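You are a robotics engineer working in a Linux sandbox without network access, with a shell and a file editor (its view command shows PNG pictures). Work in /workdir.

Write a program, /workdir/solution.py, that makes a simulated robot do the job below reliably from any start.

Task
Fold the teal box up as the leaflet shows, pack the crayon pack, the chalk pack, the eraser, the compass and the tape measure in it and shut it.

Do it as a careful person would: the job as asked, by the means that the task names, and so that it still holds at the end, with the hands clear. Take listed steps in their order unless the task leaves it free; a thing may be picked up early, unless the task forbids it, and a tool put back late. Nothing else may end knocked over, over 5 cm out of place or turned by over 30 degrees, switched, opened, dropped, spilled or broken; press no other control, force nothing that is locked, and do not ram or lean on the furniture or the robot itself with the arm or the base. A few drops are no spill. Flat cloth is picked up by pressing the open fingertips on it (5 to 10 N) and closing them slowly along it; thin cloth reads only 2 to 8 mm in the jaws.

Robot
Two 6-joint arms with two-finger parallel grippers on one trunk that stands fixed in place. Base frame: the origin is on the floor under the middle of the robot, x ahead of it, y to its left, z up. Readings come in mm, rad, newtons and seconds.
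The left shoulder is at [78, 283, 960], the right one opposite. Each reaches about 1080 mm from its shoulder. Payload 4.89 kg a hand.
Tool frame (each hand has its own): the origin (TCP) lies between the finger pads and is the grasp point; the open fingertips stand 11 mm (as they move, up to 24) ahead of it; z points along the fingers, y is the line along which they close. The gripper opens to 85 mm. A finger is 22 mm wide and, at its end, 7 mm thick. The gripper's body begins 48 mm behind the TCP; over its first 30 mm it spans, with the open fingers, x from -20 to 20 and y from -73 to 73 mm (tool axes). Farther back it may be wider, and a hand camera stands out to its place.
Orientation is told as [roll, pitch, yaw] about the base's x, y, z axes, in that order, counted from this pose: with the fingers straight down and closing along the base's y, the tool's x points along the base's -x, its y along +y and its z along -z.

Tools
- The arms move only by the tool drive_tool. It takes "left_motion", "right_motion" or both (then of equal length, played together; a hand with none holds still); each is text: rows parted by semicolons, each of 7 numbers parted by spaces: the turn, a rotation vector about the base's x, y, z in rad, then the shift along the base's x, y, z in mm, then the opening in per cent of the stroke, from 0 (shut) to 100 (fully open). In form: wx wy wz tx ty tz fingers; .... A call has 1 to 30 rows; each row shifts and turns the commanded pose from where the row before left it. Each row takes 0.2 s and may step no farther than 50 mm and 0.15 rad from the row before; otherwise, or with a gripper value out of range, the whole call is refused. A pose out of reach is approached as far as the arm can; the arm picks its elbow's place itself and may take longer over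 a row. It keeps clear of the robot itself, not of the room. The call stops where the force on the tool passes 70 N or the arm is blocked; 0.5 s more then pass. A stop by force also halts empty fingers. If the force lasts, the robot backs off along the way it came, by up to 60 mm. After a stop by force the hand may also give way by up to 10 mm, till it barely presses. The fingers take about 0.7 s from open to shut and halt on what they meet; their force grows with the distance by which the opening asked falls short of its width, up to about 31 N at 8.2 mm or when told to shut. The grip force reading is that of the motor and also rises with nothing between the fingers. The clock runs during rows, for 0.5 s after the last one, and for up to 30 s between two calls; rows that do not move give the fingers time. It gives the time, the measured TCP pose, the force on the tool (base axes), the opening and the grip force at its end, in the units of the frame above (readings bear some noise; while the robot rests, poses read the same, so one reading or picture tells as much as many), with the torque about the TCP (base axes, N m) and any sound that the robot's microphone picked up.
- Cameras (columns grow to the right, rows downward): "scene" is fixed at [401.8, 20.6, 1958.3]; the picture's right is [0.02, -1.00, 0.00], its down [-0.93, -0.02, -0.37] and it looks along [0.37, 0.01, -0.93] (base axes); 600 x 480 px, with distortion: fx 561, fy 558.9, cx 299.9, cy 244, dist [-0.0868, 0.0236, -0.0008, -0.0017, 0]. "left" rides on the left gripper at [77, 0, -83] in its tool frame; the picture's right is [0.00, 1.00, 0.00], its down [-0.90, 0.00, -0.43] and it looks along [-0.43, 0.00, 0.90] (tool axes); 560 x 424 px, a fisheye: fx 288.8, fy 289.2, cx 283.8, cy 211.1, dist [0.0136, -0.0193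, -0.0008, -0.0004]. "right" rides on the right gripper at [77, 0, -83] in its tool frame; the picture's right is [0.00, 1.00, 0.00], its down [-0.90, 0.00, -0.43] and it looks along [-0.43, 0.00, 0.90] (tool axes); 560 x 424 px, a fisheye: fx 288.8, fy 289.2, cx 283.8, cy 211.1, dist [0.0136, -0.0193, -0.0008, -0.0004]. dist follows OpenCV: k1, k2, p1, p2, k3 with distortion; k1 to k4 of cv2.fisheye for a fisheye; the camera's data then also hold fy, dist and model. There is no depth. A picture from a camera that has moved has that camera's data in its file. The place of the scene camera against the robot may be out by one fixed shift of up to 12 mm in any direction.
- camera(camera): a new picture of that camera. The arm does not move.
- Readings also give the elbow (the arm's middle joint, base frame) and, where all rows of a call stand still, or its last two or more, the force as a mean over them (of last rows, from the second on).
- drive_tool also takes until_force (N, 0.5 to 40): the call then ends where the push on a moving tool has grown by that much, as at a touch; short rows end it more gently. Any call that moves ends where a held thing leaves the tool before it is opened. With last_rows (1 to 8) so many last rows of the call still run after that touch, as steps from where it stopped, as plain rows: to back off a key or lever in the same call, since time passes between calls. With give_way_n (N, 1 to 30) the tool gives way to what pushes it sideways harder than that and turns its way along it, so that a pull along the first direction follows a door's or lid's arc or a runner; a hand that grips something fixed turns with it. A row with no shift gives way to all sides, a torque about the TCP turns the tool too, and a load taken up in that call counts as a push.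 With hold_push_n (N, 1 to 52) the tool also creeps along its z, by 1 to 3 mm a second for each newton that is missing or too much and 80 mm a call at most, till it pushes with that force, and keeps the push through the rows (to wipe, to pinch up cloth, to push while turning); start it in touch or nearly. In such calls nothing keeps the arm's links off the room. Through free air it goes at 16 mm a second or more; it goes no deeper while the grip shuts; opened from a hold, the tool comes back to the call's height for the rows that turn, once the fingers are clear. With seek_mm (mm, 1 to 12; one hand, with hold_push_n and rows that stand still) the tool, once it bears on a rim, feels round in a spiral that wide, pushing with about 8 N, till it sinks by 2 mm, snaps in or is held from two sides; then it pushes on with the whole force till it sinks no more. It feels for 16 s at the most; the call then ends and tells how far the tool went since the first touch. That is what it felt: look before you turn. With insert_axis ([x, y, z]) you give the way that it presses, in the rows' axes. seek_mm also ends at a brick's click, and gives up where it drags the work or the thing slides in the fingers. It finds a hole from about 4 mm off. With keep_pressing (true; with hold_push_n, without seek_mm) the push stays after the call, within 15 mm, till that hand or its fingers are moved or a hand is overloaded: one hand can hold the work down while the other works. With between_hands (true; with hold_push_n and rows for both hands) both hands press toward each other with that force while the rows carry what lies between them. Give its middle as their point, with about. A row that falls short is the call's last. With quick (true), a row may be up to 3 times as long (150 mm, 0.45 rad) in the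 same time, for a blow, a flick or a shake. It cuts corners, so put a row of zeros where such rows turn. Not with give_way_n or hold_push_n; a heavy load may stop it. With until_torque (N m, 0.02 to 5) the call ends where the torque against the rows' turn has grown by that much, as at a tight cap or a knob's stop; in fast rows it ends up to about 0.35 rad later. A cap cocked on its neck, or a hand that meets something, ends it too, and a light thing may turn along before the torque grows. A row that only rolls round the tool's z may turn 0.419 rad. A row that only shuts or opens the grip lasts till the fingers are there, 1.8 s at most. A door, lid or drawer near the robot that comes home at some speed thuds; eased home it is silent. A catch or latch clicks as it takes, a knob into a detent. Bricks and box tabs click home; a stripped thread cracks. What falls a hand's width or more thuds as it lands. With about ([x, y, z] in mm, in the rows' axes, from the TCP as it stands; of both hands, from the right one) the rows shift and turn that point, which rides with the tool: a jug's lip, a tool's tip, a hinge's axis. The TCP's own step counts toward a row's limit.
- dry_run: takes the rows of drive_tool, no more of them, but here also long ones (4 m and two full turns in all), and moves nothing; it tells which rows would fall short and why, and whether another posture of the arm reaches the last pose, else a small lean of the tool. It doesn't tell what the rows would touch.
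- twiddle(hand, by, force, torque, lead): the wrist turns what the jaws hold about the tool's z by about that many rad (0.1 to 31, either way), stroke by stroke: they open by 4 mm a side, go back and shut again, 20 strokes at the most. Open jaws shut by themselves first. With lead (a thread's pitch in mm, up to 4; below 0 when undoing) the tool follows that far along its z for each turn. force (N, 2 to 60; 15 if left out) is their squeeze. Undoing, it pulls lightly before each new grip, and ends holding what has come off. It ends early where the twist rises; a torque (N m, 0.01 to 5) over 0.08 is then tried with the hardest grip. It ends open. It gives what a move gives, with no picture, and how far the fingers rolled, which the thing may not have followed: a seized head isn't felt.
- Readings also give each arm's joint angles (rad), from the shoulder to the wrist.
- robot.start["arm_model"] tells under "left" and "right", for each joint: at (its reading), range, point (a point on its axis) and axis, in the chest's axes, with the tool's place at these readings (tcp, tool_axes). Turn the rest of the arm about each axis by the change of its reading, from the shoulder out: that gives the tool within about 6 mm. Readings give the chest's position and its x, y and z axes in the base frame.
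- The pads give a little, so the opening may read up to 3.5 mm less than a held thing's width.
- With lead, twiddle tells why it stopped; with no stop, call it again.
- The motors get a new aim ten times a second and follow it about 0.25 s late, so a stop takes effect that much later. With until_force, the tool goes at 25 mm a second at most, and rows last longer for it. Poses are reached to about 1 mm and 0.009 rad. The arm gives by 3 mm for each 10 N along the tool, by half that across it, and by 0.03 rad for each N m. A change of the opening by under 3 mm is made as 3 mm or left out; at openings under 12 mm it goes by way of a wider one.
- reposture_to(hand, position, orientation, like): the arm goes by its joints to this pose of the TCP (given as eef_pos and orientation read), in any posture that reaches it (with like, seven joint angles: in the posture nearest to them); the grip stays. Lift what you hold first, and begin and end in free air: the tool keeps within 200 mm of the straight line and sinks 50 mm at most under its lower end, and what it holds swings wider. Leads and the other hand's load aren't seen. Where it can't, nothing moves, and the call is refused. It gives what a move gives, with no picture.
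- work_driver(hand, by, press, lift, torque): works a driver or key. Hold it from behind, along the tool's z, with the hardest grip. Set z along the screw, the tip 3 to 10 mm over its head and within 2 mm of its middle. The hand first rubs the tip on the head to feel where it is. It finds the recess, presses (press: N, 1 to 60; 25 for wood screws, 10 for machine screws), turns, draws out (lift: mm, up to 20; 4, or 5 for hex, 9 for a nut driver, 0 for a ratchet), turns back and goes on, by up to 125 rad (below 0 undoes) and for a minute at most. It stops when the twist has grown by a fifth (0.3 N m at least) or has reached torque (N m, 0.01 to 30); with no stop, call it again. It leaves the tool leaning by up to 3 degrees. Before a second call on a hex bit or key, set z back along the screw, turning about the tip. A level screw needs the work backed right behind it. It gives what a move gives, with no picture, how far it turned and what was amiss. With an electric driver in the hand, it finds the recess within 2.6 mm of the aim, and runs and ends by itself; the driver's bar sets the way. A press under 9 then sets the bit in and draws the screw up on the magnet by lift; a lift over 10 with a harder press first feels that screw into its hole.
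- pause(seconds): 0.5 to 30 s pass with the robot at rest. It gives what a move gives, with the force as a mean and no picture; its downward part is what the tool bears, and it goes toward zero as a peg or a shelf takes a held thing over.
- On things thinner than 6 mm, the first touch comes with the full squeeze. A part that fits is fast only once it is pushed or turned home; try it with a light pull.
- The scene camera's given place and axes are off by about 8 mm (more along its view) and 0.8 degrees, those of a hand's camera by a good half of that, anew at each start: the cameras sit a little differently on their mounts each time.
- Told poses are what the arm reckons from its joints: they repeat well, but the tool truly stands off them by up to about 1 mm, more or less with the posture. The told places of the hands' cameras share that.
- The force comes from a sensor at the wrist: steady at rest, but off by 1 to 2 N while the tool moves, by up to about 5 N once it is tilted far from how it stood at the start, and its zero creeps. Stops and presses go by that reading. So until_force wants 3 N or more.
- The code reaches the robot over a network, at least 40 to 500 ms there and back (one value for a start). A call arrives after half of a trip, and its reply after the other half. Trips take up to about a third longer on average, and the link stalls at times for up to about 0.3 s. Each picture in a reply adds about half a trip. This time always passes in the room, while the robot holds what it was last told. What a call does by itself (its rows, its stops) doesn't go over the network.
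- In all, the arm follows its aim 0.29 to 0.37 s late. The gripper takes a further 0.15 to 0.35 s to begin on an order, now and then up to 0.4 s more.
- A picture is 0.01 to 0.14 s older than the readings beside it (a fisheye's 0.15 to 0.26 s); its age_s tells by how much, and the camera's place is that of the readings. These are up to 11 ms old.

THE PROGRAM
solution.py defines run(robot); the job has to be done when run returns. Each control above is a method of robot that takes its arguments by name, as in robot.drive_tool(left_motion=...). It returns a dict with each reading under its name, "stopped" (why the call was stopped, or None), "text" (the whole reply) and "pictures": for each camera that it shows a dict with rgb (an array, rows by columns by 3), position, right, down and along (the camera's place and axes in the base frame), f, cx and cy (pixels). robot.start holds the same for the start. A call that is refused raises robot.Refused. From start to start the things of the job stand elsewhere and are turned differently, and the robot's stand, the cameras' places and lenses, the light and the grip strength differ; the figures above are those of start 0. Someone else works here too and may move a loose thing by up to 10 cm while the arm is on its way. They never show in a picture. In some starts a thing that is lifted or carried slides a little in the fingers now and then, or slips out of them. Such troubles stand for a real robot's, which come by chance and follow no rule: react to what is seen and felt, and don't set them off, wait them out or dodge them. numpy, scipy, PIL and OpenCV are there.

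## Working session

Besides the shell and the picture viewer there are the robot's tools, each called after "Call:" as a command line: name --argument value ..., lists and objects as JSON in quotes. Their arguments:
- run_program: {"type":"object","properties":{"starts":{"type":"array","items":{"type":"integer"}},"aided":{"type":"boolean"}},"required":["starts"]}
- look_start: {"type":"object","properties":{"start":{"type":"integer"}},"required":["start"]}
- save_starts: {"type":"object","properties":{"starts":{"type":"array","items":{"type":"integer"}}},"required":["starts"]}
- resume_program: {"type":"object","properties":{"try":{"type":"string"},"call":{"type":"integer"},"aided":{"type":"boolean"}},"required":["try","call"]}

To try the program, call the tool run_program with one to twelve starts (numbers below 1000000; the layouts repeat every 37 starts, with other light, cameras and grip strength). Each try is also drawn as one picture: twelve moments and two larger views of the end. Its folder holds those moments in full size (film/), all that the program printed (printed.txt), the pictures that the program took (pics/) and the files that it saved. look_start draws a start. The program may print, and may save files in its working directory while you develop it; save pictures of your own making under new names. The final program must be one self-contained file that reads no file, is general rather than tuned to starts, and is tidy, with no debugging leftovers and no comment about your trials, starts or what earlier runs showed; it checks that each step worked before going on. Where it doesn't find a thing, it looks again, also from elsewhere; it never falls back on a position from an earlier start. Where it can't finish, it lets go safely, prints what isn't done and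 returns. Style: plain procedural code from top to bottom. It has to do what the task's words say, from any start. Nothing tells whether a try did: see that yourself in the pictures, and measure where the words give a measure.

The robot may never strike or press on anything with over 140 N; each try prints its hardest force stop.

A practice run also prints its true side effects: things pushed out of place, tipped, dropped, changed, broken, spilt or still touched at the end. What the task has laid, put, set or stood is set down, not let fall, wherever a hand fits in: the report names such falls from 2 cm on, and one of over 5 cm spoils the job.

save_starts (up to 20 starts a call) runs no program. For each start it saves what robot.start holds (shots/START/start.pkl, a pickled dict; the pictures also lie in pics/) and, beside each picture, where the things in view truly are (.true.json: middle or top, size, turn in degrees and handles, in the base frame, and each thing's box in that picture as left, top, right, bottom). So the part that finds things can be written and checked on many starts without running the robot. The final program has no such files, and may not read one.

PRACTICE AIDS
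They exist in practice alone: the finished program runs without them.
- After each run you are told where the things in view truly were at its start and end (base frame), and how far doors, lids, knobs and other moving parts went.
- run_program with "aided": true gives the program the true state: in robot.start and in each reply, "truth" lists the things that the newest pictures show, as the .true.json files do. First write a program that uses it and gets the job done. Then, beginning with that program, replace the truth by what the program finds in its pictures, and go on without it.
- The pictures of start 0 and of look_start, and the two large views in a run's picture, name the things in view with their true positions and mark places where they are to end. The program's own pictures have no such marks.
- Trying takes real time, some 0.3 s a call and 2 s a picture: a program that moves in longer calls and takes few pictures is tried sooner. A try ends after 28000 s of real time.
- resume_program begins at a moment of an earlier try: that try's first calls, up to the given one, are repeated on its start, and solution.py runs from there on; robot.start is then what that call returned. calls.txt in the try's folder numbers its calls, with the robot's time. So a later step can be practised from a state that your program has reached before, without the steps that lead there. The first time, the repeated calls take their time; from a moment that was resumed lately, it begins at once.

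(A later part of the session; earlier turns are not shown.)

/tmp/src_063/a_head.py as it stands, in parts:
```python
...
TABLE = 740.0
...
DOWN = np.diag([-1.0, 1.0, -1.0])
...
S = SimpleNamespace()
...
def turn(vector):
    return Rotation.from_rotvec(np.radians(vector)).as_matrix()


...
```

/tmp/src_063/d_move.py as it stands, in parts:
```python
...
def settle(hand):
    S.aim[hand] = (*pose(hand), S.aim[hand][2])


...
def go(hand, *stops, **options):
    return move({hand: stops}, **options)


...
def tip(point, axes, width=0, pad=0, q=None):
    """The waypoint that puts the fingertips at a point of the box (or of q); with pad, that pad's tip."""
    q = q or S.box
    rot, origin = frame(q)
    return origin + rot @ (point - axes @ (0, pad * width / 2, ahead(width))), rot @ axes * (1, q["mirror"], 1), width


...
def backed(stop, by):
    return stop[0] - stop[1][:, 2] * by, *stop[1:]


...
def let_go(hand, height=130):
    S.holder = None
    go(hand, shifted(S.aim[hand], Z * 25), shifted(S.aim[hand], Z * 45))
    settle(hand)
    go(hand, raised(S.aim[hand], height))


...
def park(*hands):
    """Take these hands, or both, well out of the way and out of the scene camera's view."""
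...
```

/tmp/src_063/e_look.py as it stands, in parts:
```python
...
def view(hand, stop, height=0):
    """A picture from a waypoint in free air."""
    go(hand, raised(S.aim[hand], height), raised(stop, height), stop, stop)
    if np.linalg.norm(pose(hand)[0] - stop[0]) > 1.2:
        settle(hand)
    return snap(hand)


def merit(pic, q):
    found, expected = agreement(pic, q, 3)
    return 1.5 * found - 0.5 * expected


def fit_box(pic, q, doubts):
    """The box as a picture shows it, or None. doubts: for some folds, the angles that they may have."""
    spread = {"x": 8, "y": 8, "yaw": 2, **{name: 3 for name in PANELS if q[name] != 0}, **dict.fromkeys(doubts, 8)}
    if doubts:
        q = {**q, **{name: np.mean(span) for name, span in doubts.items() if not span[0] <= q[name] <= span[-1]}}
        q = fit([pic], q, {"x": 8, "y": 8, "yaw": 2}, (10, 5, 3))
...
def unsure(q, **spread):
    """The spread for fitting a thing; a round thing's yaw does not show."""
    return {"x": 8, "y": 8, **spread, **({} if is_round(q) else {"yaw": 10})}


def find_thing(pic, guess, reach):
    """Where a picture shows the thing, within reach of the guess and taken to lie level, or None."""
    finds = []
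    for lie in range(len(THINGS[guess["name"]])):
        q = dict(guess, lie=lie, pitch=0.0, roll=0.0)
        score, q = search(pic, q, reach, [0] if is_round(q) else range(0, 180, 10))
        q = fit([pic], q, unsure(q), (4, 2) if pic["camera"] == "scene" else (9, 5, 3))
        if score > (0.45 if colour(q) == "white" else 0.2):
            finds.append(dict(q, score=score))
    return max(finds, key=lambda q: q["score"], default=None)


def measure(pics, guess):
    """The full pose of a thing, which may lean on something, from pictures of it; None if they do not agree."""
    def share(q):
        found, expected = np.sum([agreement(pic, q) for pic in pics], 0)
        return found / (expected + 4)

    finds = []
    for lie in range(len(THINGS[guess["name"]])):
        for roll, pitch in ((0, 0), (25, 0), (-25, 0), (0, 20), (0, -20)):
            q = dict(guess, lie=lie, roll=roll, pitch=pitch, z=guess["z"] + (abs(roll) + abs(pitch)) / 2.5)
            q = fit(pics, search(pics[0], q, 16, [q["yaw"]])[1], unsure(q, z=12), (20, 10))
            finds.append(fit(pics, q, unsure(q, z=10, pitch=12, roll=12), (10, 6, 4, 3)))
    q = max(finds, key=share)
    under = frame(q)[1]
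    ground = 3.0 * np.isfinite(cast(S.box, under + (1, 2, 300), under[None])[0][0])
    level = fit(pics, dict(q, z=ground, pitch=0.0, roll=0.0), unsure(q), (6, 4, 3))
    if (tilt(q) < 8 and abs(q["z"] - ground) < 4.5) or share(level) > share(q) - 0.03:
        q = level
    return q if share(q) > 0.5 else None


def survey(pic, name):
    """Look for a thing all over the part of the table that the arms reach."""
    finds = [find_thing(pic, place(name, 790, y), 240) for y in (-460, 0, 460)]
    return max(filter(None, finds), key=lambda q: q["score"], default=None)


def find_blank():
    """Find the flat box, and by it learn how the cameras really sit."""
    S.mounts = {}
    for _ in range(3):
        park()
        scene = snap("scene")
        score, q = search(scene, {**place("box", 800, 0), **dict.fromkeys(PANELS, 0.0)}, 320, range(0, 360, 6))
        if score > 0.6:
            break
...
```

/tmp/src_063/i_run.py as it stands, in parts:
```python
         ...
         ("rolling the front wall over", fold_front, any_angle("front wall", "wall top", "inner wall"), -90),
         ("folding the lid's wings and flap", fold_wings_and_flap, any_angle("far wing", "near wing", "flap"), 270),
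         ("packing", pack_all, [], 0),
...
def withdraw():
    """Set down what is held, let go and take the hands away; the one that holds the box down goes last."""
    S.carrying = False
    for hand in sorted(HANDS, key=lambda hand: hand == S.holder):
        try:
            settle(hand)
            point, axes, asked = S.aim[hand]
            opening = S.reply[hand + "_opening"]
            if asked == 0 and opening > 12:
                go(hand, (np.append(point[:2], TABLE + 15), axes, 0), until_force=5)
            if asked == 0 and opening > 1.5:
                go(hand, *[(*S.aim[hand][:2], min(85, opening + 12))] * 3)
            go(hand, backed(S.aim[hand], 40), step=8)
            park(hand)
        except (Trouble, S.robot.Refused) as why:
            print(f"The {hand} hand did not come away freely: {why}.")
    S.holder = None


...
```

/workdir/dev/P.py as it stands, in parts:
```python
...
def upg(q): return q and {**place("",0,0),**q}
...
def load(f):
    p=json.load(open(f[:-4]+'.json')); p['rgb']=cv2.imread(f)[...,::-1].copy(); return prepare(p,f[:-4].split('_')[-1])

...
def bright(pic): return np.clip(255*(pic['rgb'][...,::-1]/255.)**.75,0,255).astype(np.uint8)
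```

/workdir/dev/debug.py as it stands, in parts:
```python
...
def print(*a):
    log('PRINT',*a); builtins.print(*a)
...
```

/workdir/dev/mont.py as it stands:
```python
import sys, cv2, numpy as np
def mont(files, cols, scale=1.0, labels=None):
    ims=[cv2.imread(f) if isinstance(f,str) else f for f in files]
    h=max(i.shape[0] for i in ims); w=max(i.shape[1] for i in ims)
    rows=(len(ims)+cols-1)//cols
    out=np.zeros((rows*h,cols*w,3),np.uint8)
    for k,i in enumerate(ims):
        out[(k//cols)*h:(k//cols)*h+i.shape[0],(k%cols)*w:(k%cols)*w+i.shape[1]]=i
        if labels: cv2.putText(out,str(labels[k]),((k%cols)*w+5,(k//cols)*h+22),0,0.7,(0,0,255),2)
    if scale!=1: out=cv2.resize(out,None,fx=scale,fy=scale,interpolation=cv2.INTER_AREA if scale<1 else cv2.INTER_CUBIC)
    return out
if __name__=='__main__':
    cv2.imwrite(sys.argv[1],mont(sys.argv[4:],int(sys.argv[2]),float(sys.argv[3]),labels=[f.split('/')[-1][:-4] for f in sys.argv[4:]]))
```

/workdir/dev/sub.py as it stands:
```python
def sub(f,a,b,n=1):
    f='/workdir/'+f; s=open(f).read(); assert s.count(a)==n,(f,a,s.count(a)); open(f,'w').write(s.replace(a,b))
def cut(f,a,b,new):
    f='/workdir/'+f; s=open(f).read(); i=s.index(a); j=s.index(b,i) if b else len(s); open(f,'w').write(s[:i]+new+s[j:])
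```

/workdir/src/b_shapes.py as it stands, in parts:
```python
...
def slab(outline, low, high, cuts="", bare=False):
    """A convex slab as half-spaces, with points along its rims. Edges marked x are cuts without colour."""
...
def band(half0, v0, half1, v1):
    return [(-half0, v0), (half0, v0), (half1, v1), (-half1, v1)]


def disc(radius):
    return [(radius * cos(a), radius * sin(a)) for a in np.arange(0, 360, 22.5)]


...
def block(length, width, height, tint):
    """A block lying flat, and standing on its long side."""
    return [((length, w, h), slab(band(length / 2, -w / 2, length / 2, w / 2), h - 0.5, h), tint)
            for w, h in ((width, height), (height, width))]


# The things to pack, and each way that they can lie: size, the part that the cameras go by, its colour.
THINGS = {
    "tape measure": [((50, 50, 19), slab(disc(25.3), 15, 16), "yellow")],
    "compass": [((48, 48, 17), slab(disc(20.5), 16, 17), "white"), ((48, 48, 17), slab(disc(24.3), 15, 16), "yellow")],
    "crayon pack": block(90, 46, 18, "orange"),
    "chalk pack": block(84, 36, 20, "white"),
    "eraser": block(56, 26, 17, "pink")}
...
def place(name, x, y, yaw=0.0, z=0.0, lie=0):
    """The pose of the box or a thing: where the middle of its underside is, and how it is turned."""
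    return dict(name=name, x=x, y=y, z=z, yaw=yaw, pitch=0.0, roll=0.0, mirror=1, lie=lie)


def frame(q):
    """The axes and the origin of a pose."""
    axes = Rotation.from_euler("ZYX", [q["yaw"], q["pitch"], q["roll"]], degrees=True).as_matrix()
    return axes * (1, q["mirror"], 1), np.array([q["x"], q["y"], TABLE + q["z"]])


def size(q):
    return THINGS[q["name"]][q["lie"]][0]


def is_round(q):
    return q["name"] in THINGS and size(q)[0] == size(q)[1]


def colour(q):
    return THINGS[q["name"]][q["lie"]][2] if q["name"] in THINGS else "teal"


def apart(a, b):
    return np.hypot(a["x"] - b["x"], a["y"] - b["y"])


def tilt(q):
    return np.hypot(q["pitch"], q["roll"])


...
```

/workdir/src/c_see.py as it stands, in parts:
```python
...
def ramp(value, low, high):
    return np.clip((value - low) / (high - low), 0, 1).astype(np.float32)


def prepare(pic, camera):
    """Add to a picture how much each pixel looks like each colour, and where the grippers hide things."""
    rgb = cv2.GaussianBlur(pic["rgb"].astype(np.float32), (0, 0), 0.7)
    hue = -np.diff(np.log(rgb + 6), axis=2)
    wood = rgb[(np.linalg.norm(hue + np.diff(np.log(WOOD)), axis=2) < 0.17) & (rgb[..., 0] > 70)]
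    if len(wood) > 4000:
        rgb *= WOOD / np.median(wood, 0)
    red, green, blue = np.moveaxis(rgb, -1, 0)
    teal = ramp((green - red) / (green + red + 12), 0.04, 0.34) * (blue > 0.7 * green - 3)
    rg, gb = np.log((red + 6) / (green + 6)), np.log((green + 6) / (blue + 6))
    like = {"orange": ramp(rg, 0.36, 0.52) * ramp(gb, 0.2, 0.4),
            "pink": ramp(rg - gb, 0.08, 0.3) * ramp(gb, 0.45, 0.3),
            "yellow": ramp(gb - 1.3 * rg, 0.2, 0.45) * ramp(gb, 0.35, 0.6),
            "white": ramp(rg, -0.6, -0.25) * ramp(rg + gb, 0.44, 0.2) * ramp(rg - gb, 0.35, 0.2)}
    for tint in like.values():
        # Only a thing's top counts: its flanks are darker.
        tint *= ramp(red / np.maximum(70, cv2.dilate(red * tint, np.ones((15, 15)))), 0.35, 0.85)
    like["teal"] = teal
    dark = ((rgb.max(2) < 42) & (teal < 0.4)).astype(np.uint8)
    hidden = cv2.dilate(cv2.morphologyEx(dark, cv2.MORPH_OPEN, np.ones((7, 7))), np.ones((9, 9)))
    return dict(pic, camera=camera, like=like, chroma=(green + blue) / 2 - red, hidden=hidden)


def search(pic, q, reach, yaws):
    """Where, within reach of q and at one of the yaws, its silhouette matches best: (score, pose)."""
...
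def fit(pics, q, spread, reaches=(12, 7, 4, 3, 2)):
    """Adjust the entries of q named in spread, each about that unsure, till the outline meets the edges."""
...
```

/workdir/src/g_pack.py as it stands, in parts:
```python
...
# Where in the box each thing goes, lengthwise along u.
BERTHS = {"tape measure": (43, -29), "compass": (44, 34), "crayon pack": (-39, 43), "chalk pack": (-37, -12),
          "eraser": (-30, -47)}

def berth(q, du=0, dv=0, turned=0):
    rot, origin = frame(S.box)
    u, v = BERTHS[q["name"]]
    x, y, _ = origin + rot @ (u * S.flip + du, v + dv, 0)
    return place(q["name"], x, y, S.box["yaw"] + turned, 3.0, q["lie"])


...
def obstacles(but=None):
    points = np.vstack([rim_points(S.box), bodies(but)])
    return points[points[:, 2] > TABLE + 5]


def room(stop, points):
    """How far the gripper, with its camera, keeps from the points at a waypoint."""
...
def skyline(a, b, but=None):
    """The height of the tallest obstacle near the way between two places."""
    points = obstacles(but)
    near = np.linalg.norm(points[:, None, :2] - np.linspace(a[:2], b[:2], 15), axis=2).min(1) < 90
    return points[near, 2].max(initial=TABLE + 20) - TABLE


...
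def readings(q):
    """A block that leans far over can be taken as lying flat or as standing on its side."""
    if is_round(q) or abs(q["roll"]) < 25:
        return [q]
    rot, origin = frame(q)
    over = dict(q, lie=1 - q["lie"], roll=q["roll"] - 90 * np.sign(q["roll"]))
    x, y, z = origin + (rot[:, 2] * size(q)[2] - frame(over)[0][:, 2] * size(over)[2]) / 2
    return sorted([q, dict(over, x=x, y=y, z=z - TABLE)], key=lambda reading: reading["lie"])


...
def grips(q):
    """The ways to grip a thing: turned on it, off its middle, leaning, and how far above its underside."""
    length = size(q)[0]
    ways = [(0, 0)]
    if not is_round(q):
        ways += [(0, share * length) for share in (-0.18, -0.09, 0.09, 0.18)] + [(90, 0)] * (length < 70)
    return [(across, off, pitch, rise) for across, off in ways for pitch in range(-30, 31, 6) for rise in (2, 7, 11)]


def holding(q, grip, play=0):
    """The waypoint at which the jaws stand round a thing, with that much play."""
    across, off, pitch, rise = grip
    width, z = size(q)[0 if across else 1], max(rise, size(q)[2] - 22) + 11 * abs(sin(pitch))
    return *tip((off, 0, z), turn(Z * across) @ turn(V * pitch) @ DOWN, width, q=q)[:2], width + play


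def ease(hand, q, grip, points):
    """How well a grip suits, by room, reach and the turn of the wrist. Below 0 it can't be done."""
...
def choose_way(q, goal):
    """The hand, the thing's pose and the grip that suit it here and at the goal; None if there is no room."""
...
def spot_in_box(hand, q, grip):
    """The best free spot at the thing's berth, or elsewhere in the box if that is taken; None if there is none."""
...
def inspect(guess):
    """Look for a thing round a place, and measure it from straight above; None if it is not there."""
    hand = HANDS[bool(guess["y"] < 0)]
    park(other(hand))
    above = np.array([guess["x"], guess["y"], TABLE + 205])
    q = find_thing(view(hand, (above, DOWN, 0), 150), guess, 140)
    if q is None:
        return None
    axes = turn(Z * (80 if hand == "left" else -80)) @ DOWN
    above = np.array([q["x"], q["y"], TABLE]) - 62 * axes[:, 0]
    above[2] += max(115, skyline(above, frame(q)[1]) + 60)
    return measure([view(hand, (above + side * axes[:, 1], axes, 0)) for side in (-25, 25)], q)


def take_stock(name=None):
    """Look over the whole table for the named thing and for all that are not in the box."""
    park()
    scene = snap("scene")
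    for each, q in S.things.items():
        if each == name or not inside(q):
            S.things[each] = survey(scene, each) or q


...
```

```bash
cd /workdir/dev; python3 - <<'E'
from sub import *
sub('src/c_see.py','''* ramp(rg - gb, 0.35, 0.2)}''','''* ramp(rg - gb, 0.35, 0.2) * ramp(green, 90, 150)}''')
cut('src/e_look.py','def find_thing','def measure','''def find_thing(pic, guess, reach):
    """Where a picture shows the thing, within reach of the guess and taken to lie level, or None."""
    finds = []
    for lie in range(len(THINGS[guess["name"]])):
        q = dict(guess, lie=lie, pitch=0.0, roll=0.0)
        score, q = search(pic, q, reach, [0] if is_round(q) else range(0, 180, 10))
        if score > 0.22:
            q = fit([pic], q, unsure(q), (4, 2) if pic["camera"] == "scene" else (9, 5, 3))
            finds.append(dict(q, score=score - 0.1 * lie))
    return max(finds, key=lambda q: q["score"], default=None)


''')
cut('src/e_look.py','def survey','def find_blank','''def survey(pic, name):
    """Look for a thing all over the part of the table that the arms reach; far from the box it is less likely."""
    finds = [find_thing(pic, place(name, 790, y), 240) for y in (-460, 0, 460)]
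    return max(filter(None, finds), key=lambda q: q["score"] - max(0, apart(q, S.box) - 580) / 600, default=None)


''')
E
cd ..; cat > /tmp/g.py <<'E'
exec(open('/workdir/dev/P.py').read())
# replay of the close finds of runs 062/063
import re,sys
for d in sorted(glob.glob('/workdir/runs/06[23]_*'))[int(sys.argv[1])::2]:
    js={}
    for f in sorted(glob.glob(d+'/pics/*t.json')):
        j=json.load(open(f)); js[f]=(tuple(j['position']),j['age_s'])
    order=list(js); n=0
    for f in sorted(glob.glob(d+'/meas_*.pkl')):
        pics,guess,q0,st,now=pickle.load(open(f,'rb')); name=guess['name']
        if name not in now: continue
        vars(S).update(st); t=now[name]; c=np.array(t['centre'])
        i=[k for k,g in enumerate(order) if js[g]==(tuple(pics[0]['position']),pics[0]['age_s'])][0]
        pic=load(order[i-1][:-5]+'.png')
        tcp=np.array(pic['position'])+(77,0,-83)
        if max(abs(tcp[:2]-c[:2]))>135: continue
        q=find_thing(pic,place(name,*tcp[:2]),140)
        e=q and np.hypot(q['x']-c[0],q['y']-c[1])
        msg=f"{d[-7:]} {f[-7:-4]} {name[:6]} T{t['tilt']} z{t['foot_top_z'][0]-740:.0f} find {q and (round(q['score'],2),q['lie'],round(e))}"
        bad=not q or e>15 or q['score']<.5
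        if q and np.hypot(guess['x']-c[0],guess['y']-c[1])<50:
            r=measure([prepare(p,p['camera']) for p in pics],q)
            if r:
                R,o=frame(r); er=c-(o+R[:,2]*size(r)[2]/2); msg+=f" meas l{r['lie']} t{tilt(r):.0f} e{er.round(0)}"; bad|=np.linalg.norm(er)>4.5
            else: msg+=' MEAS NONE'; bad=True
        n+=1
        if bad: print(msg,flush=True)
        if n>14: break
E
(OMP_NUM_THREADS=1 python3 /tmp/g.py 0 > /tmp/g0.txt & OMP_NUM_THREADS=1 python3 /tmp/g.py 1 > /tmp/g1.txt; wait); cat /tmp/g0.txt /tmp/g1.txt
```

```text
start19 384 compas T93 z-8 find (0.13, 1, 14)
start19 405 compas T93 z-8 find None
start19 411 compas T93 z-8 find None
start19 464 compas T93 z-8 find None
start19 470 compas T93 z-8 find None
start19 523 compas T93 z-8 find None
start22 384 compas T0 z0 find (0.92, 0, 2) meas l0 t2 e[ 1.  1. -7.]
start22 400 compas T5 z-1 find None
start24 069 compas T0 z0 find (0.69, 0, 2) meas l0 t3 e[-0. -1. -5.]
start24 494 chalk  T44 z3 find (0.75, 0, 12) meas l0 t41 e[ 3. -2. -4.]
start28 069 compas T0 z0 find (0.94, 0, 1) meas l0 t7 e[-1. -1. -8.]
start28 409 compas T51 z18 find (0.68, 0, 20) meas l0 t52 e[-0. -1. -1.]
start11 291 compas T0 z0 find (0.94, 0, 1) meas l0 t7 e[-3. -2. -6.]
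_start6 306 compas T0 z0 find (0.92, 0, 2) meas l0 t1 e[ 1. -2. -6.]
start21 069 compas T0 z0 find (0.92, 0, 0) meas l0 t8 e[-1. -1. -7.]
start21 396 compas T0 z0 find (0.91, 0, 0) meas l0 t8 e[-1. -0. -6.]
start23 327 compas T93 z-5 find (0.38, 0, 117)
start23 354 compas T93 z-5 find (0.2, 1, 12)
start23 433 compas T93 z-6 find (0.18, 1, 14)
start27 367 compas T93 z-8 find (0.15, 1, 7)
start27 390 compas T93 z-8 find (0.15, 1, 7)
start27 449 compas T93 z-8 find (0.16, 1, 8)
start27 508 compas T93 z-8 find (0.14, 1, 7)
```

```bash
cd /workdir; grep -E "^(FIND|MEAS|WAY|PUT|DROP|PRINT)" runs/063_start22/log.txt | sed -n '/DROP compass/,$p' | cut -c1-150 | head -8; cat > /tmp/h.py <<'E'
exec(open('/workdir/dev/P.py').read())
d='/workdir/runs/063_start22'
pics,guess,q0,st,now=pickle.load(open(d+'/meas_400.pkl','rb')); vars(S).update(st)
js={f:(lambda j:(tuple(j['position']),j['age_s']))(json.load(open(f))) for f in sorted(glob.glob(d+'/pics/*t.json'))}
order=list(js); i=[k for k,g in enumerate(order) if js[g]==(tuple(pics[0]['position']),pics[0]['age_s'])][0]
pic=load(order[i-1][:-5]+'.png'); ps=[pic]+[prepare(p,p['camera']) for p in pics]
cv2.imwrite('/workdir/v/a.png',np.vstack([np.hstack([bright(p) for p in ps]),np.hstack([np.dstack([p['like']['white'],p['like']['yellow'],p['like']['yellow']])*255 for p in ps])]).astype(np.uint8))
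print(now['compass'],S.things)
# radius of the white face
for r in (20.5,21,21.5,22):
    THINGS['compass'][0]=((48,48,17),slab(disc(r),16,17),'white'); zs=[]
    for f in sorted(glob.glob('/workdir/runs/06[23]_*/meas_*.pkl')):
        pics,guess,q,st,now=pickle.load(open(f,'rb'))
        if guess['name']!='compass' or not q or now.get('compass',{}).get('tilt',9)>1 or guess['lie']: continue
        vars(S).update(st); c=now['compass']['centre']; ps=[prepare(p,p['camera']) for p in pics]
        k=fit(ps,dict(q,lie=0,z=c[2]-8.5-740,pitch=0.,roll=0.),unsure(q,z=12),(8,5,3)); zs.append(k['z']-(c[2]-8.5-740))
    print(r,np.round(zs))
E
python3 /tmp/h.py
```

```text
DROP compass vd -17 h 96
FIND 396 809s find_thing:1554 compass compas(197,-20,0 y0 t0 l0) s0.55 err(1.5,2.3,1.5,0) T5
MEAS 400 compas(200,-18,9 y0 t13 l0) err(0.9,0.9,-7.7,0) T5 [(26, 26), (25, 25)]
WAY ('right', array([  0,   0, -12,   2]), 'e18.9 tw7')
PUT compas(-44,34,3 y135 t0 l0) e17.9 True o 54.5
FIND 413 850s find_thing:1554 crayon pack crayon(91,437,0 y46 t0 l0) s0.79 err(2.3,1.8,0.0,-0) T0
MEAS 417 crayon(93,436,0 y46 t0 l0) err(0.5,2.8,0.0,-0) T0 [(54, 54), (58, 58)]
WAY ('left', array([  0. , -16.2,   0. ,   2. ]), 'e18.5 tw45')
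{'name': 'compass', 'centre': [958.0, -7.0, 750.0], 'size': [48.0, 48.0, 17.0], 'yaw': -148.0, 'tilt': 5, 'foot_top_z': [739.0, 762.0]} {'tape measure': {'name': 'tape measure', 'x': np.float64(717.8684838859751), 'y': np.float64(-20.118039479470255), 'z': 3.0, 'yaw': 0, 'pitch': 0.0, 'roll': 0.0, 'mirror': 1, 'lie': 0, 'score': 0.5271214842796326}, 'compass': {'name': 'compass', 'x': np.float64(944.0347874743586), 'y': np.float64(-7.243992448231005), 'z': 0.0, 'yaw': 0.0, 'pitch': 0.0, 'roll': 0.0, 'mirror': 1, 'lie': 0}, 'crayon pack': {'name': 'crayon pack', 'x': np.float64(853.6845905653103), 'y': np.float64(446.50298358003664), 'z': 0.0, 'yaw': np.float64(46.19653385296872), 'pitch': 0.0, 'roll': 0.0, 'mirror': 1, 'lie': 0, 'score': 0.6814194917678833}, 'chalk pack': {'name': 'chalk pack', 'x': np.float64(721.1552871572836), 'y': np.float64(406.3534631083006), 'z': 0.0, 'yaw': np.float64(49.70758499832963), 'pitch': 0.0, 'roll': 0.0, 'mirror': 1, 'lie': 0, 'score': 0.7754478454589844}, 'eraser': {'name': 'eraser', 'x': np.float64(763.788654608064), 'y': np.float64(-337.86291011070324), 'z': 0.0, 'yaw': np.float64(83.19230353259171), 'pitch': 0.0, 'roll': 0.0, 'mirror': 1, 'lie': 0, 'score': 0.7048510313034058}}
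20.5 [3. 5. 4. 4. 3. 6. 3. 4. 3. 3. 4. 5. 7. 5. 5. 7. 2. 5. 5. 4. 4. 3. 4. 4. 4. 3. 5. 8. 5. 4. 4. 5.]
21 [1. 3. 1. 2. 1. 3. 1. 1. 1. 1. 1. 3. 3. 3. 3. 4. 0. 2. 2. 2. 2. 1. 1. 1. 2. 1. 3. 4. 3. 2. 2. 2.]
21.5 [-1.  0. -2. -0. -1. -0. -2. -2. -2. -1. -1.  0. -0. -0.  0.  0. -2. -0. -1. -1. -0. -2. -1. -1.  0. -2.  0.  1.  0. -1. -1. -1.]
22 [-4. -1. -4. -2. -2. -3. -4. -5. -4. -3. -3. -2. -4. -3. -2. -3. -4. -2. -5. -2. -2. -4. -3. -4. -1. -4. -2. -2. -3. -3. -3. -3.]
```

View /workdir/v/a.png

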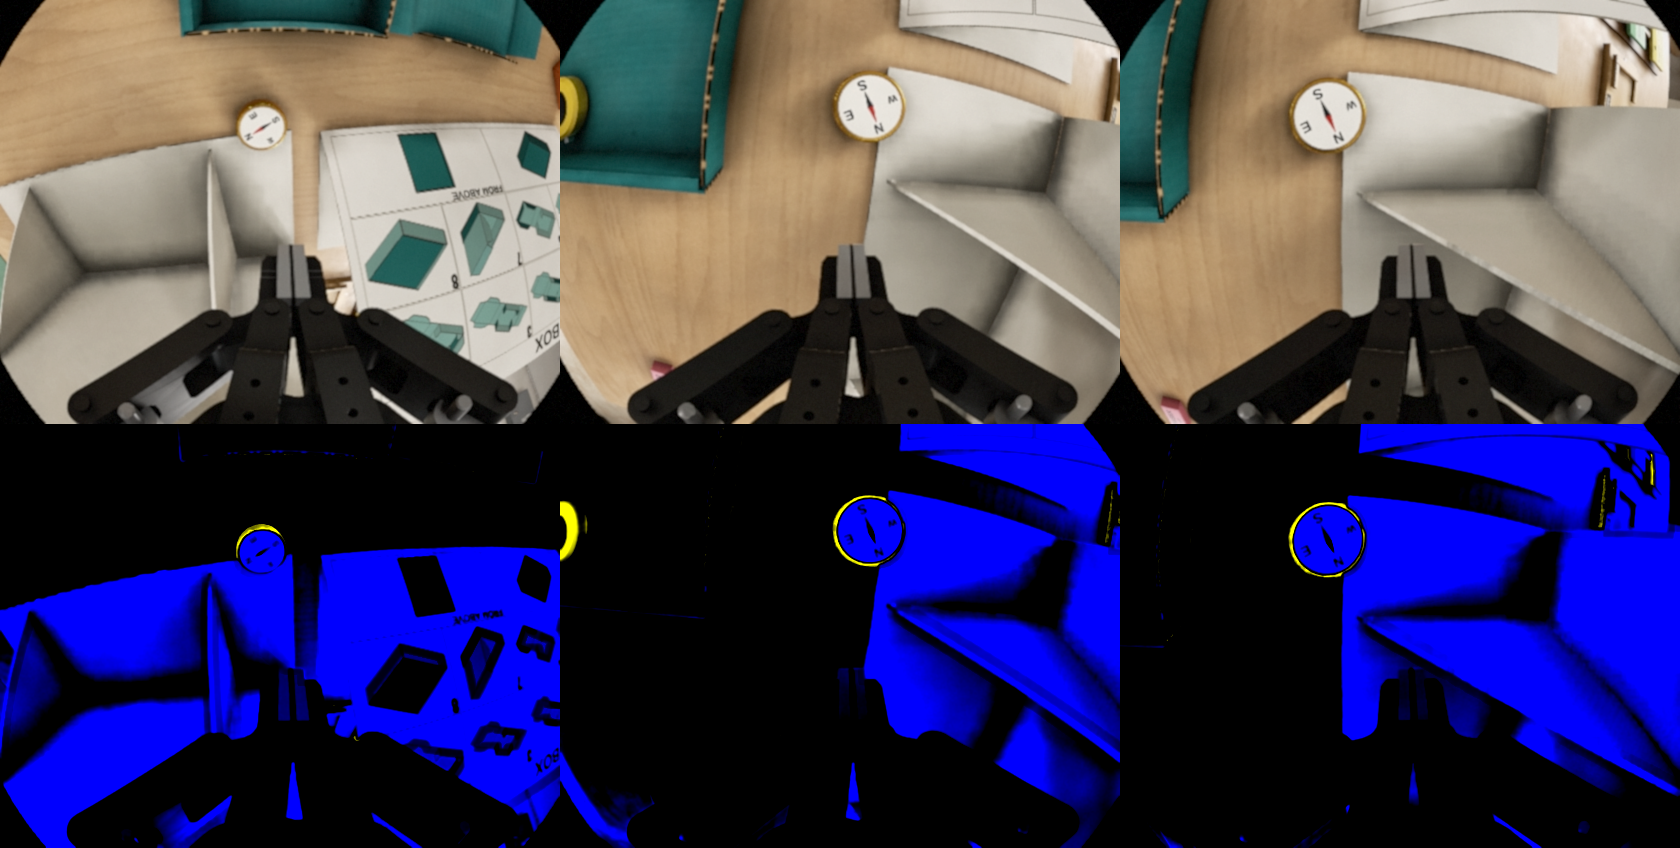

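```bash
cd /workdir/dev; python3 - <<'E'
from sub import *
cut('src/b_shapes.py','# The things to pack','WOOD =','''def roundel(diameter, height):
    """A yellow disc lying flat, and standing on its rim."""
    return [((diameter, diameter, height), slab(disc(diameter / 2 + 0.3), 15, 16), "yellow"),
            ((diameter, height, diameter), slab(band(22, -height / 2, 22, height / 2), 38, 39), "yellow")]


# The things to pack, and each way that they can lie: size, the part that the cameras go by, its colour.
THINGS = {
    "crayon pack": block(90, 46, 18, "orange"),
    "chalk pack": block(84, 36, 20, "white"),
    "eraser": block(56, 26, 17, "pink"),
    "compass": [((48, 48, 17), slab(disc(21.3), 16, 17), "white"), *roundel(48, 17)],
    "tape measure": roundel(50, 19)}

''')
cut('src/e_look.py','def find_thing','def measure','''def sightings(pic, guess, reach):
    """For each way that a thing can lie, where a picture may show it within reach of the guess; the best first."""
    finds = []
    for lie in range(len(THINGS[guess["name"]])):
        q = dict(guess, lie=lie, pitch=0.0, roll=0.0)
        score, q = search(pic, q, reach, [0] if is_round(q) else range(0, 180, 10))
        if score > 0.1:
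            q = fit([pic], q, unsure(q), (4, 2) if pic["camera"] == "scene" else (9, 5, 3))
            finds.append(dict(q, score=score * 0.8 ** lie))
    return sorted(finds, key=lambda q: -q["score"])


def find_thing(pic, guess, reach):
    return next((q for q in sightings(pic, guess, reach) if q["score"] > 0.2), None)


''')
sub('src/e_look.py','''            q = fit(pics, search(pics[0], q, 16, [q["yaw"]])[1], unsure(q, z=12), (20, 10))''',
'''            yaws = range(0, 180, 15) if is_round(guess) and not is_round(q) else [q["yaw"]]
            q = fit(pics, search(pics[0], q, 16, yaws)[1], unsure(q, z=12), (20, 10))''')
cut('src/g_pack.py','BERTHS =','def berth','''BERTHS = {"crayon pack": (-39, -7), "chalk pack": (-37, 48), "eraser": (-30, -47), "compass": (44, 34),
          "tape measure": (43, -29)}


''')
sub('src/g_pack.py','''    if is_round(q) or abs(q["roll"]) < 25:''','''    if is_round(dict(q, lie=0)) or abs(q["roll"]) < 25:''')
sub('src/g_pack.py','''        ways += [(0, share * length) for share in (-0.18, -0.09, 0.09, 0.18)] + [(90, 0)] * (length < 70)''',
'''        ways += [(0, share * length) for share in (-0.18, -0.09, 0.09, 0.18)]
        ways += [(90, off) for off in (-7, 0, 7) if length < 70]''')
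sub('src/g_pack.py','''    return *tip((off, 0, z), turn(Z * across) @ turn(V * pitch) @ DOWN, width, q=q)[:2], width + play''',
'''    turned = turn(Z * across)
    return *tip(turned @ (off, 0, z), turned @ turn(V * pitch) @ DOWN, width, q=q)[:2], width + play''')
cut('src/g_pack.py','    q = find_thing(view(hand, (above, DOWN','def take_stock','''    axes = turn(Z * (80 if hand == "left" else -80)) @ DOWN
    for q in sightings(view(hand, (above, DOWN, 0), 150), guess, 140):
        above = np.array([q["x"], q["y"], TABLE]) - 62 * axes[:, 0]
        above[2] += max(115, skyline(above, frame(q)[1]) + 60)
        q = measure([view(hand, (above + side * axes[:, 1], axes, 0), 150 * (side < 0)) for side in (-25, 25)], q)
        if q:
            return q
    return None


''')
cut('src/i_run.py','''        try:
            settle(hand)''','        except (Trouble, S.robot.Refused) as why:\n            print(f"The {hand}','''        try:
            settle(hand)
            point, axes, asked = S.aim[hand]
            opening = S.reply[hand + "_opening"]
            if asked == 0 and opening > 12:
                go(hand, (np.append(point[:2], TABLE + 15), axes, 0), until_force=5)
            if asked == 0 and opening > 1.5:
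                go(hand, *[(*S.aim[hand][:2], min(85, opening + 12))] * 3)
            if hand == S.holder:
                let_go(hand)
            go(hand, *[backed(S.aim[hand], 40)] * 3, step=8)
            settle(hand)
            park(hand)
''')
E
cd ..; sed -n '/^def inspect/,/^def take_stock/p' src/g_pack.py; cat > /tmp/c.py <<'E'
exec(open('/workdir/dev/P.py').read())
import sys
for run in sorted(glob.glob('/workdir/runs/06[0-3]_*/stage4.pkl'))[int(sys.argv[1])::2]:
    st,_=pickle.load(open(run,'rb')); vars(S).update(st); S.box=upg(dict(S.box,label=0.)); S.things={k:upg(v) for k,v in S.things.items()}
    S.box.update({'far wing':96.,'near wing':96.,'flap':44.})
    S.flip=-1 if S.work['y']>0 else 1
    out=[]; t0=time.time()
    for name in BERTHS:
        q=S.things[name]
        if not q: out.append('none'); continue
        w=choose_way(q,berth(q))
        if not w: out.append('NOWAY'); continue
        sp=spot_in_box(*w); R,o=frame(S.box)
        pts=obstacles(name)
        out.append(f"{w[0][0]}{np.array(w[2]).round().astype(int)} e{ease(*w,pts):.0f}/"+(f"{ease(w[0],sp,w[2],pts):.0f} r{room(holding(sp,w[2],6),pts):.0f} d{apart(sp,berth(q)):.0f}" if sp else 'RELAY'))
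        S.things[name]=sp or berth(q)
    print(re.sub(r'\[ +','[',re.sub(' +',' ',f"{run[20:25]} {round(S.box['y'])} "+'|'.join(out)+f' {time.time()-t0:.0f}s')),flush=True)
E
(OMP_NUM_THREADS=1 python3 /tmp/c.py 0 > /tmp/g0.txt & OMP_NUM_THREADS=1 python3 /tmp/c.py 1 > /tmp/g1.txt; wait); cat /tmp/g0.txt /tmp/g1.txt
```

```text
def inspect(guess):
    """Look for a thing round a place, and measure it from straight above; None if it is not there."""
    hand = HANDS[bool(guess["y"] < 0)]
    park(other(hand))
    above = np.array([guess["x"], guess["y"], TABLE + 205])
    axes = turn(Z * (80 if hand == "left" else -80)) @ DOWN
    for q in sightings(view(hand, (above, DOWN, 0), 150), guess, 140):
        above = np.array([q["x"], q["y"], TABLE]) - 62 * axes[:, 0]
        above[2] += max(115, skyline(above, frame(q)[1]) + 60)
        q = measure([view(hand, (above + side * axes[:, 1], axes, 0), 150 * (side < 0)) for side in (-25, 25)], q)
        if q:
            return q
    return None


def take_stock(name=None):
art17 -122 l[0 0 0 2] e19/19 r9 d0|l[0 8 0 2] e18/14 r4 d2|r[90 0 6 2] e19/15 r4 d0|r[0 0 0 2] e19/19 r8 d0|r[0 0 -12 2] e19/14 r3 d0 2s
art5/ -36 l[0 0 0 2] e19/19 r9 d0|l[0 8 0 2] e18/14 r4 d2|r[90 -7 18 2] e18/17 r7 d0|r[0 0 0 2] e19/19 r8 d0|r[0 0 -12 2] e19/13 r3 d0 2s
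art0/ -17 l[0 0 0 2] e19/19 r9 d0|l[0 8 0 2] e19/14 r4 d2|r[90 0 6 2] e18/15 r4 d0|r[0 0 0 2] e19/19 r9 d0|r[0 0 -12 2] e19/13 r3 d0 2s
art10 60 l[0 0 0 2] e19/19 r9 d0|l[0 -8 0 2] e19/14 r4 d2|r[90 -7 18 2] e19/18 r7 d0|r[0 0 0 2] e19/18 r9 d0|r[0 0 12 2] e18/14 r3 d0 2s
art12 -86 l[0 0 0 2] e19/19 r9 d0|l[0 8 0 2] e18/14 r4 d2|r[90 0 6 2] e18/15 r4 d0|r[0 0 0 2] e19/19 r9 d0|r[0 0 -12 2] e19/13 r3 d0 2s
art14 109 l[0 0 0 2] e18/19 r9 d0|l[0 -8 0 2] e18/14 r4 d2|r[90 0 6 2] e18/15 r4 d0|r[0 0 0 2] e19/18 r9 d0|none 1s
art4/ -31 l[0 0 0 2] e19/19 r9 d0|l[0 8 0 2] e19/14 r4 d2|r[90 0 6 2] e19/15 r4 d0|r[0 0 0 2] e19/19 r9 d0|r[0 0 -12 2] e19/13 r3 d0 2s
art8/ 28 l[0 0 0 2] e19/19 r9 d0|l[0 -8 0 2] e19/14 r4 d2|r[90 0 6 2] e19/15 r4 d0|r[0 0 0 2] e19/18 r10 d0|r[0 0 12 2] e19/14 r3 d0 2s
art11 -29 l[0 0 0 2] e18/19 r9 d0|l[0 8 0 2] e19/14 r4 d2|r[90 0 6 2] e18/15 r4 d0|r[0 0 -6 2] e19/19 r8 d0|r[0 0 -12 2] e19/13 r3 d0 2s
art14 113 l[0 0 0 2] e18/19 r9 d0|l[0 -8 0 2] e18/14 r4 d2|r[90 0 6 2] e18/15 r4 d0|r[0 0 0 2] e19/18 r10 d0|r[0 0 12 2] e19/14 r3 d0 2s
art6/ -27 l[0 0 0 2] e18/19 r9 d0|l[0 8 0 2] e19/14 r4 d2|r[90 -7 18 2] e18/17 r6 d0|r[0 0 -6 2] e19/19 r8 d0|r[0 0 -12 2] e19/13 r3 d0 2s
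art18 -23 l[0 0 0 2] e19/19 r9 d0|l[0 8 0 2] e19/14 r4 d2|r[90 0 6 2] e18/15 r4 d0|r[0 0 -6 2] e19/19 r8 d0|r[0 0 -12 2] e19/13 r3 d0 2s
art21 -22 l[0 0 0 2] e19/19 r9 d0|l[0 8 0 2] e19/14 r4 d2|r[90 0 0 2] e19/14 r3 d0|r[0 0 -6 2] e19/19 r8 d0|r[0 0 -12 2] e19/13 r3 d0 2s
art23 -10 l[0 0 0 2] e19/19 r9 d0|l[0 8 0 2] e18/14 r4 d2|r[90 0 6 2] e18/15 r4 d0|r[0 0 0 2] e19/19 r8 d0|r[0 0 -12 2] e19/13 r3 d0 2s
art25 -126 l[0 0 0 2] e19/19 r9 d0|l[0 8 0 2] e18/14 r4 d2|r[90 0 6 2] e18/15 r4 d0|r[0 0 0 2] e19/19 r8 d0|r[0 0 -12 2] e19/14 r3 d0 2s
art27 -28 l[0 0 0 2] e18/19 r9 d0|l[0 8 0 2] e19/14 r4 d2|r[90 0 6 2] e18/15 r4 d0|r[0 0 0 2] e19/19 r8 d0|r[0 0 -12 2] e19/13 r3 d0 2s
art29 -52 l[0 0 0 2] e18/19 r9 d0|l[0 8 0 2] e18/14 r4 d2|r[90 0 6 2] e19/15 r4 d0|r[0 0 0 2] e19/19 r8 d0|r[0 0 -12 2] e19/13 r3 d0 2s
art2/ -81 l[0 0 0 2] e19/19 r9 d0|l[0 8 0 2] e18/14 r4 d2|r[90 0 6 2] e19/15 r4 d0|r[0 0 0 2] e19/19 r9 d0|r[0 0 -12 2] e19/13 r3 d0 2s
art9/ 10 l[0 0 0 2] e18/19 r9 d0|l[0 0 -12 2] e18/12 r2 d0|r[90 -7 18 2] e19/17 r7 d0|r[0 0 0 2] e19/18 r10 d0|r[0 0 12 2] e19/14 r3 d0 2s
art1/ 129 l[0 0 0 2] e18/19 r9 d0|l[0 -8 0 2] e19/14 r4 d2|r[90 7 -18 2] e18/17 r7 d0|r[0 0 0 2] e19/19 r9 d0|r[0 0 -12 2] e19/14 r3 d0 2s
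art11 -34 l[0 0 0 2] e18/19 r9 d0|l[0 8 0 2] e19/14 r4 d2|r[90 -7 18 2] e18/17 r7 d0|r[0 0 0 2] e19/19 r9 d0|r[0 0 -12 2] e19/13 r3 d0 2s
art13 -84 l[0 0 0 2] e18/19 r9 d0|l[0 8 0 2] e18/14 r4 d2|r[90 0 6 2] e18/15 r4 d0|r[0 0 0 2] e19/19 r9 d0|r[0 0 -12 2] e19/13 r3 d0 2s
art3/ -51 l[0 0 0 2] e19/19 r9 d0|l[0 8 0 2] e18/14 r4 d2|r[90 0 6 2] e18/15 r4 d0|r[0 0 0 2] e19/19 r8 d0|r[0 0 -12 2] e19/13 r3 d0 2s
art7/ 47 l[0 0 0 2] e18/19 r9 d0|l[0 -8 0 2] e18/14 r4 d2|r[90 -7 18 2] e19/18 r7 d0|r[0 0 0 2] e19/18 r10 d0|r[0 0 12 2] e19/14 r3 d0 2s
art1/ 128 l[0 0 0 2] e18/19 r9 d0|l[0 -8 0 2] e19/14 r4 d2|r[90 7 -18 2] e18/17 r7 d0|r[0 0 0 2] e19/19 r9 d0|r[0 0 -12 2] e19/14 r3 d0 2s
art13 -83 l[0 0 0 2] e18/19 r9 d0|l[0 8 0 2] e18/14 r4 d2|r[90 0 6 2] e18/15 r4 d0|r[0 0 0 2] e19/19 r8 d0|r[0 0 -12 2] e19/13 r3 d0 2s
art15 -60 l[0 0 0 2] e19/19 r9 d0|l[0 8 0 2] e19/14 r4 d2|r[90 0 6 2] e19/15 r4 d0|r[0 0 0 2] e19/19 r8 d0|r[0 0 -12 2] e19/13 r3 d0 2s
art16 -38 l[0 0 0 2] e18/19 r9 d0|l[0 8 0 2] e19/14 r4 d2|l[90 0 -6 2] e18/15 r5 d0|r[0 0 -6 2] e19/19 r8 d0|r[0 0 -12 2] e19/13 r3 d0 2s
art19 -109 l[0 0 0 2] e19/19 r9 d0|l[0 8 0 2] e19/14 r4 d2|r[90 0 -6 2] e19/14 r4 d0|r[0 0 0 2] e19/19 r8 d0|r[0 0 -12 2] e19/14 r3 d0 2s
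art22 12 l[0 0 0 2] e19/19 r9 d0|l[0 -8 0 2] e18/14 r4 d2|r[90 -7 18 2] e19/18 r7 d0|r[0 0 0 2] e19/18 r9 d0|r[0 0 12 2] e19/14 r3 d0 2s
art24 -39 l[0 0 0 2] e18/19 r9 d0|l[0 8 0 2] e18/14 r4 d2|r[90 0 6 2] e19/15 r4 d0|r[0 0 0 2] e19/19 r9 d0|r[0 0 -12 2] e19/13 r3 d0 2s
art26 -23 l[0 0 0 2] e19/19 r9 d0|l[0 8 0 2] e18/14 r4 d2|r[90 0 6 2] e19/15 r4 d0|r[0 0 0 2] e19/19 r8 d0|r[0 0 -12 2] e19/13 r3 d0 2s
art28 -19 l[0 0 0 2] e18/19 r9 d0|l[0 8 0 2] e19/14 r4 d2|r[90 0 6 2] e19/15 r4 d0|r[0 0 -6 2] e19/19 r8 d0|r[0 0 -12 2] e19/13 r3 d0 2s
```

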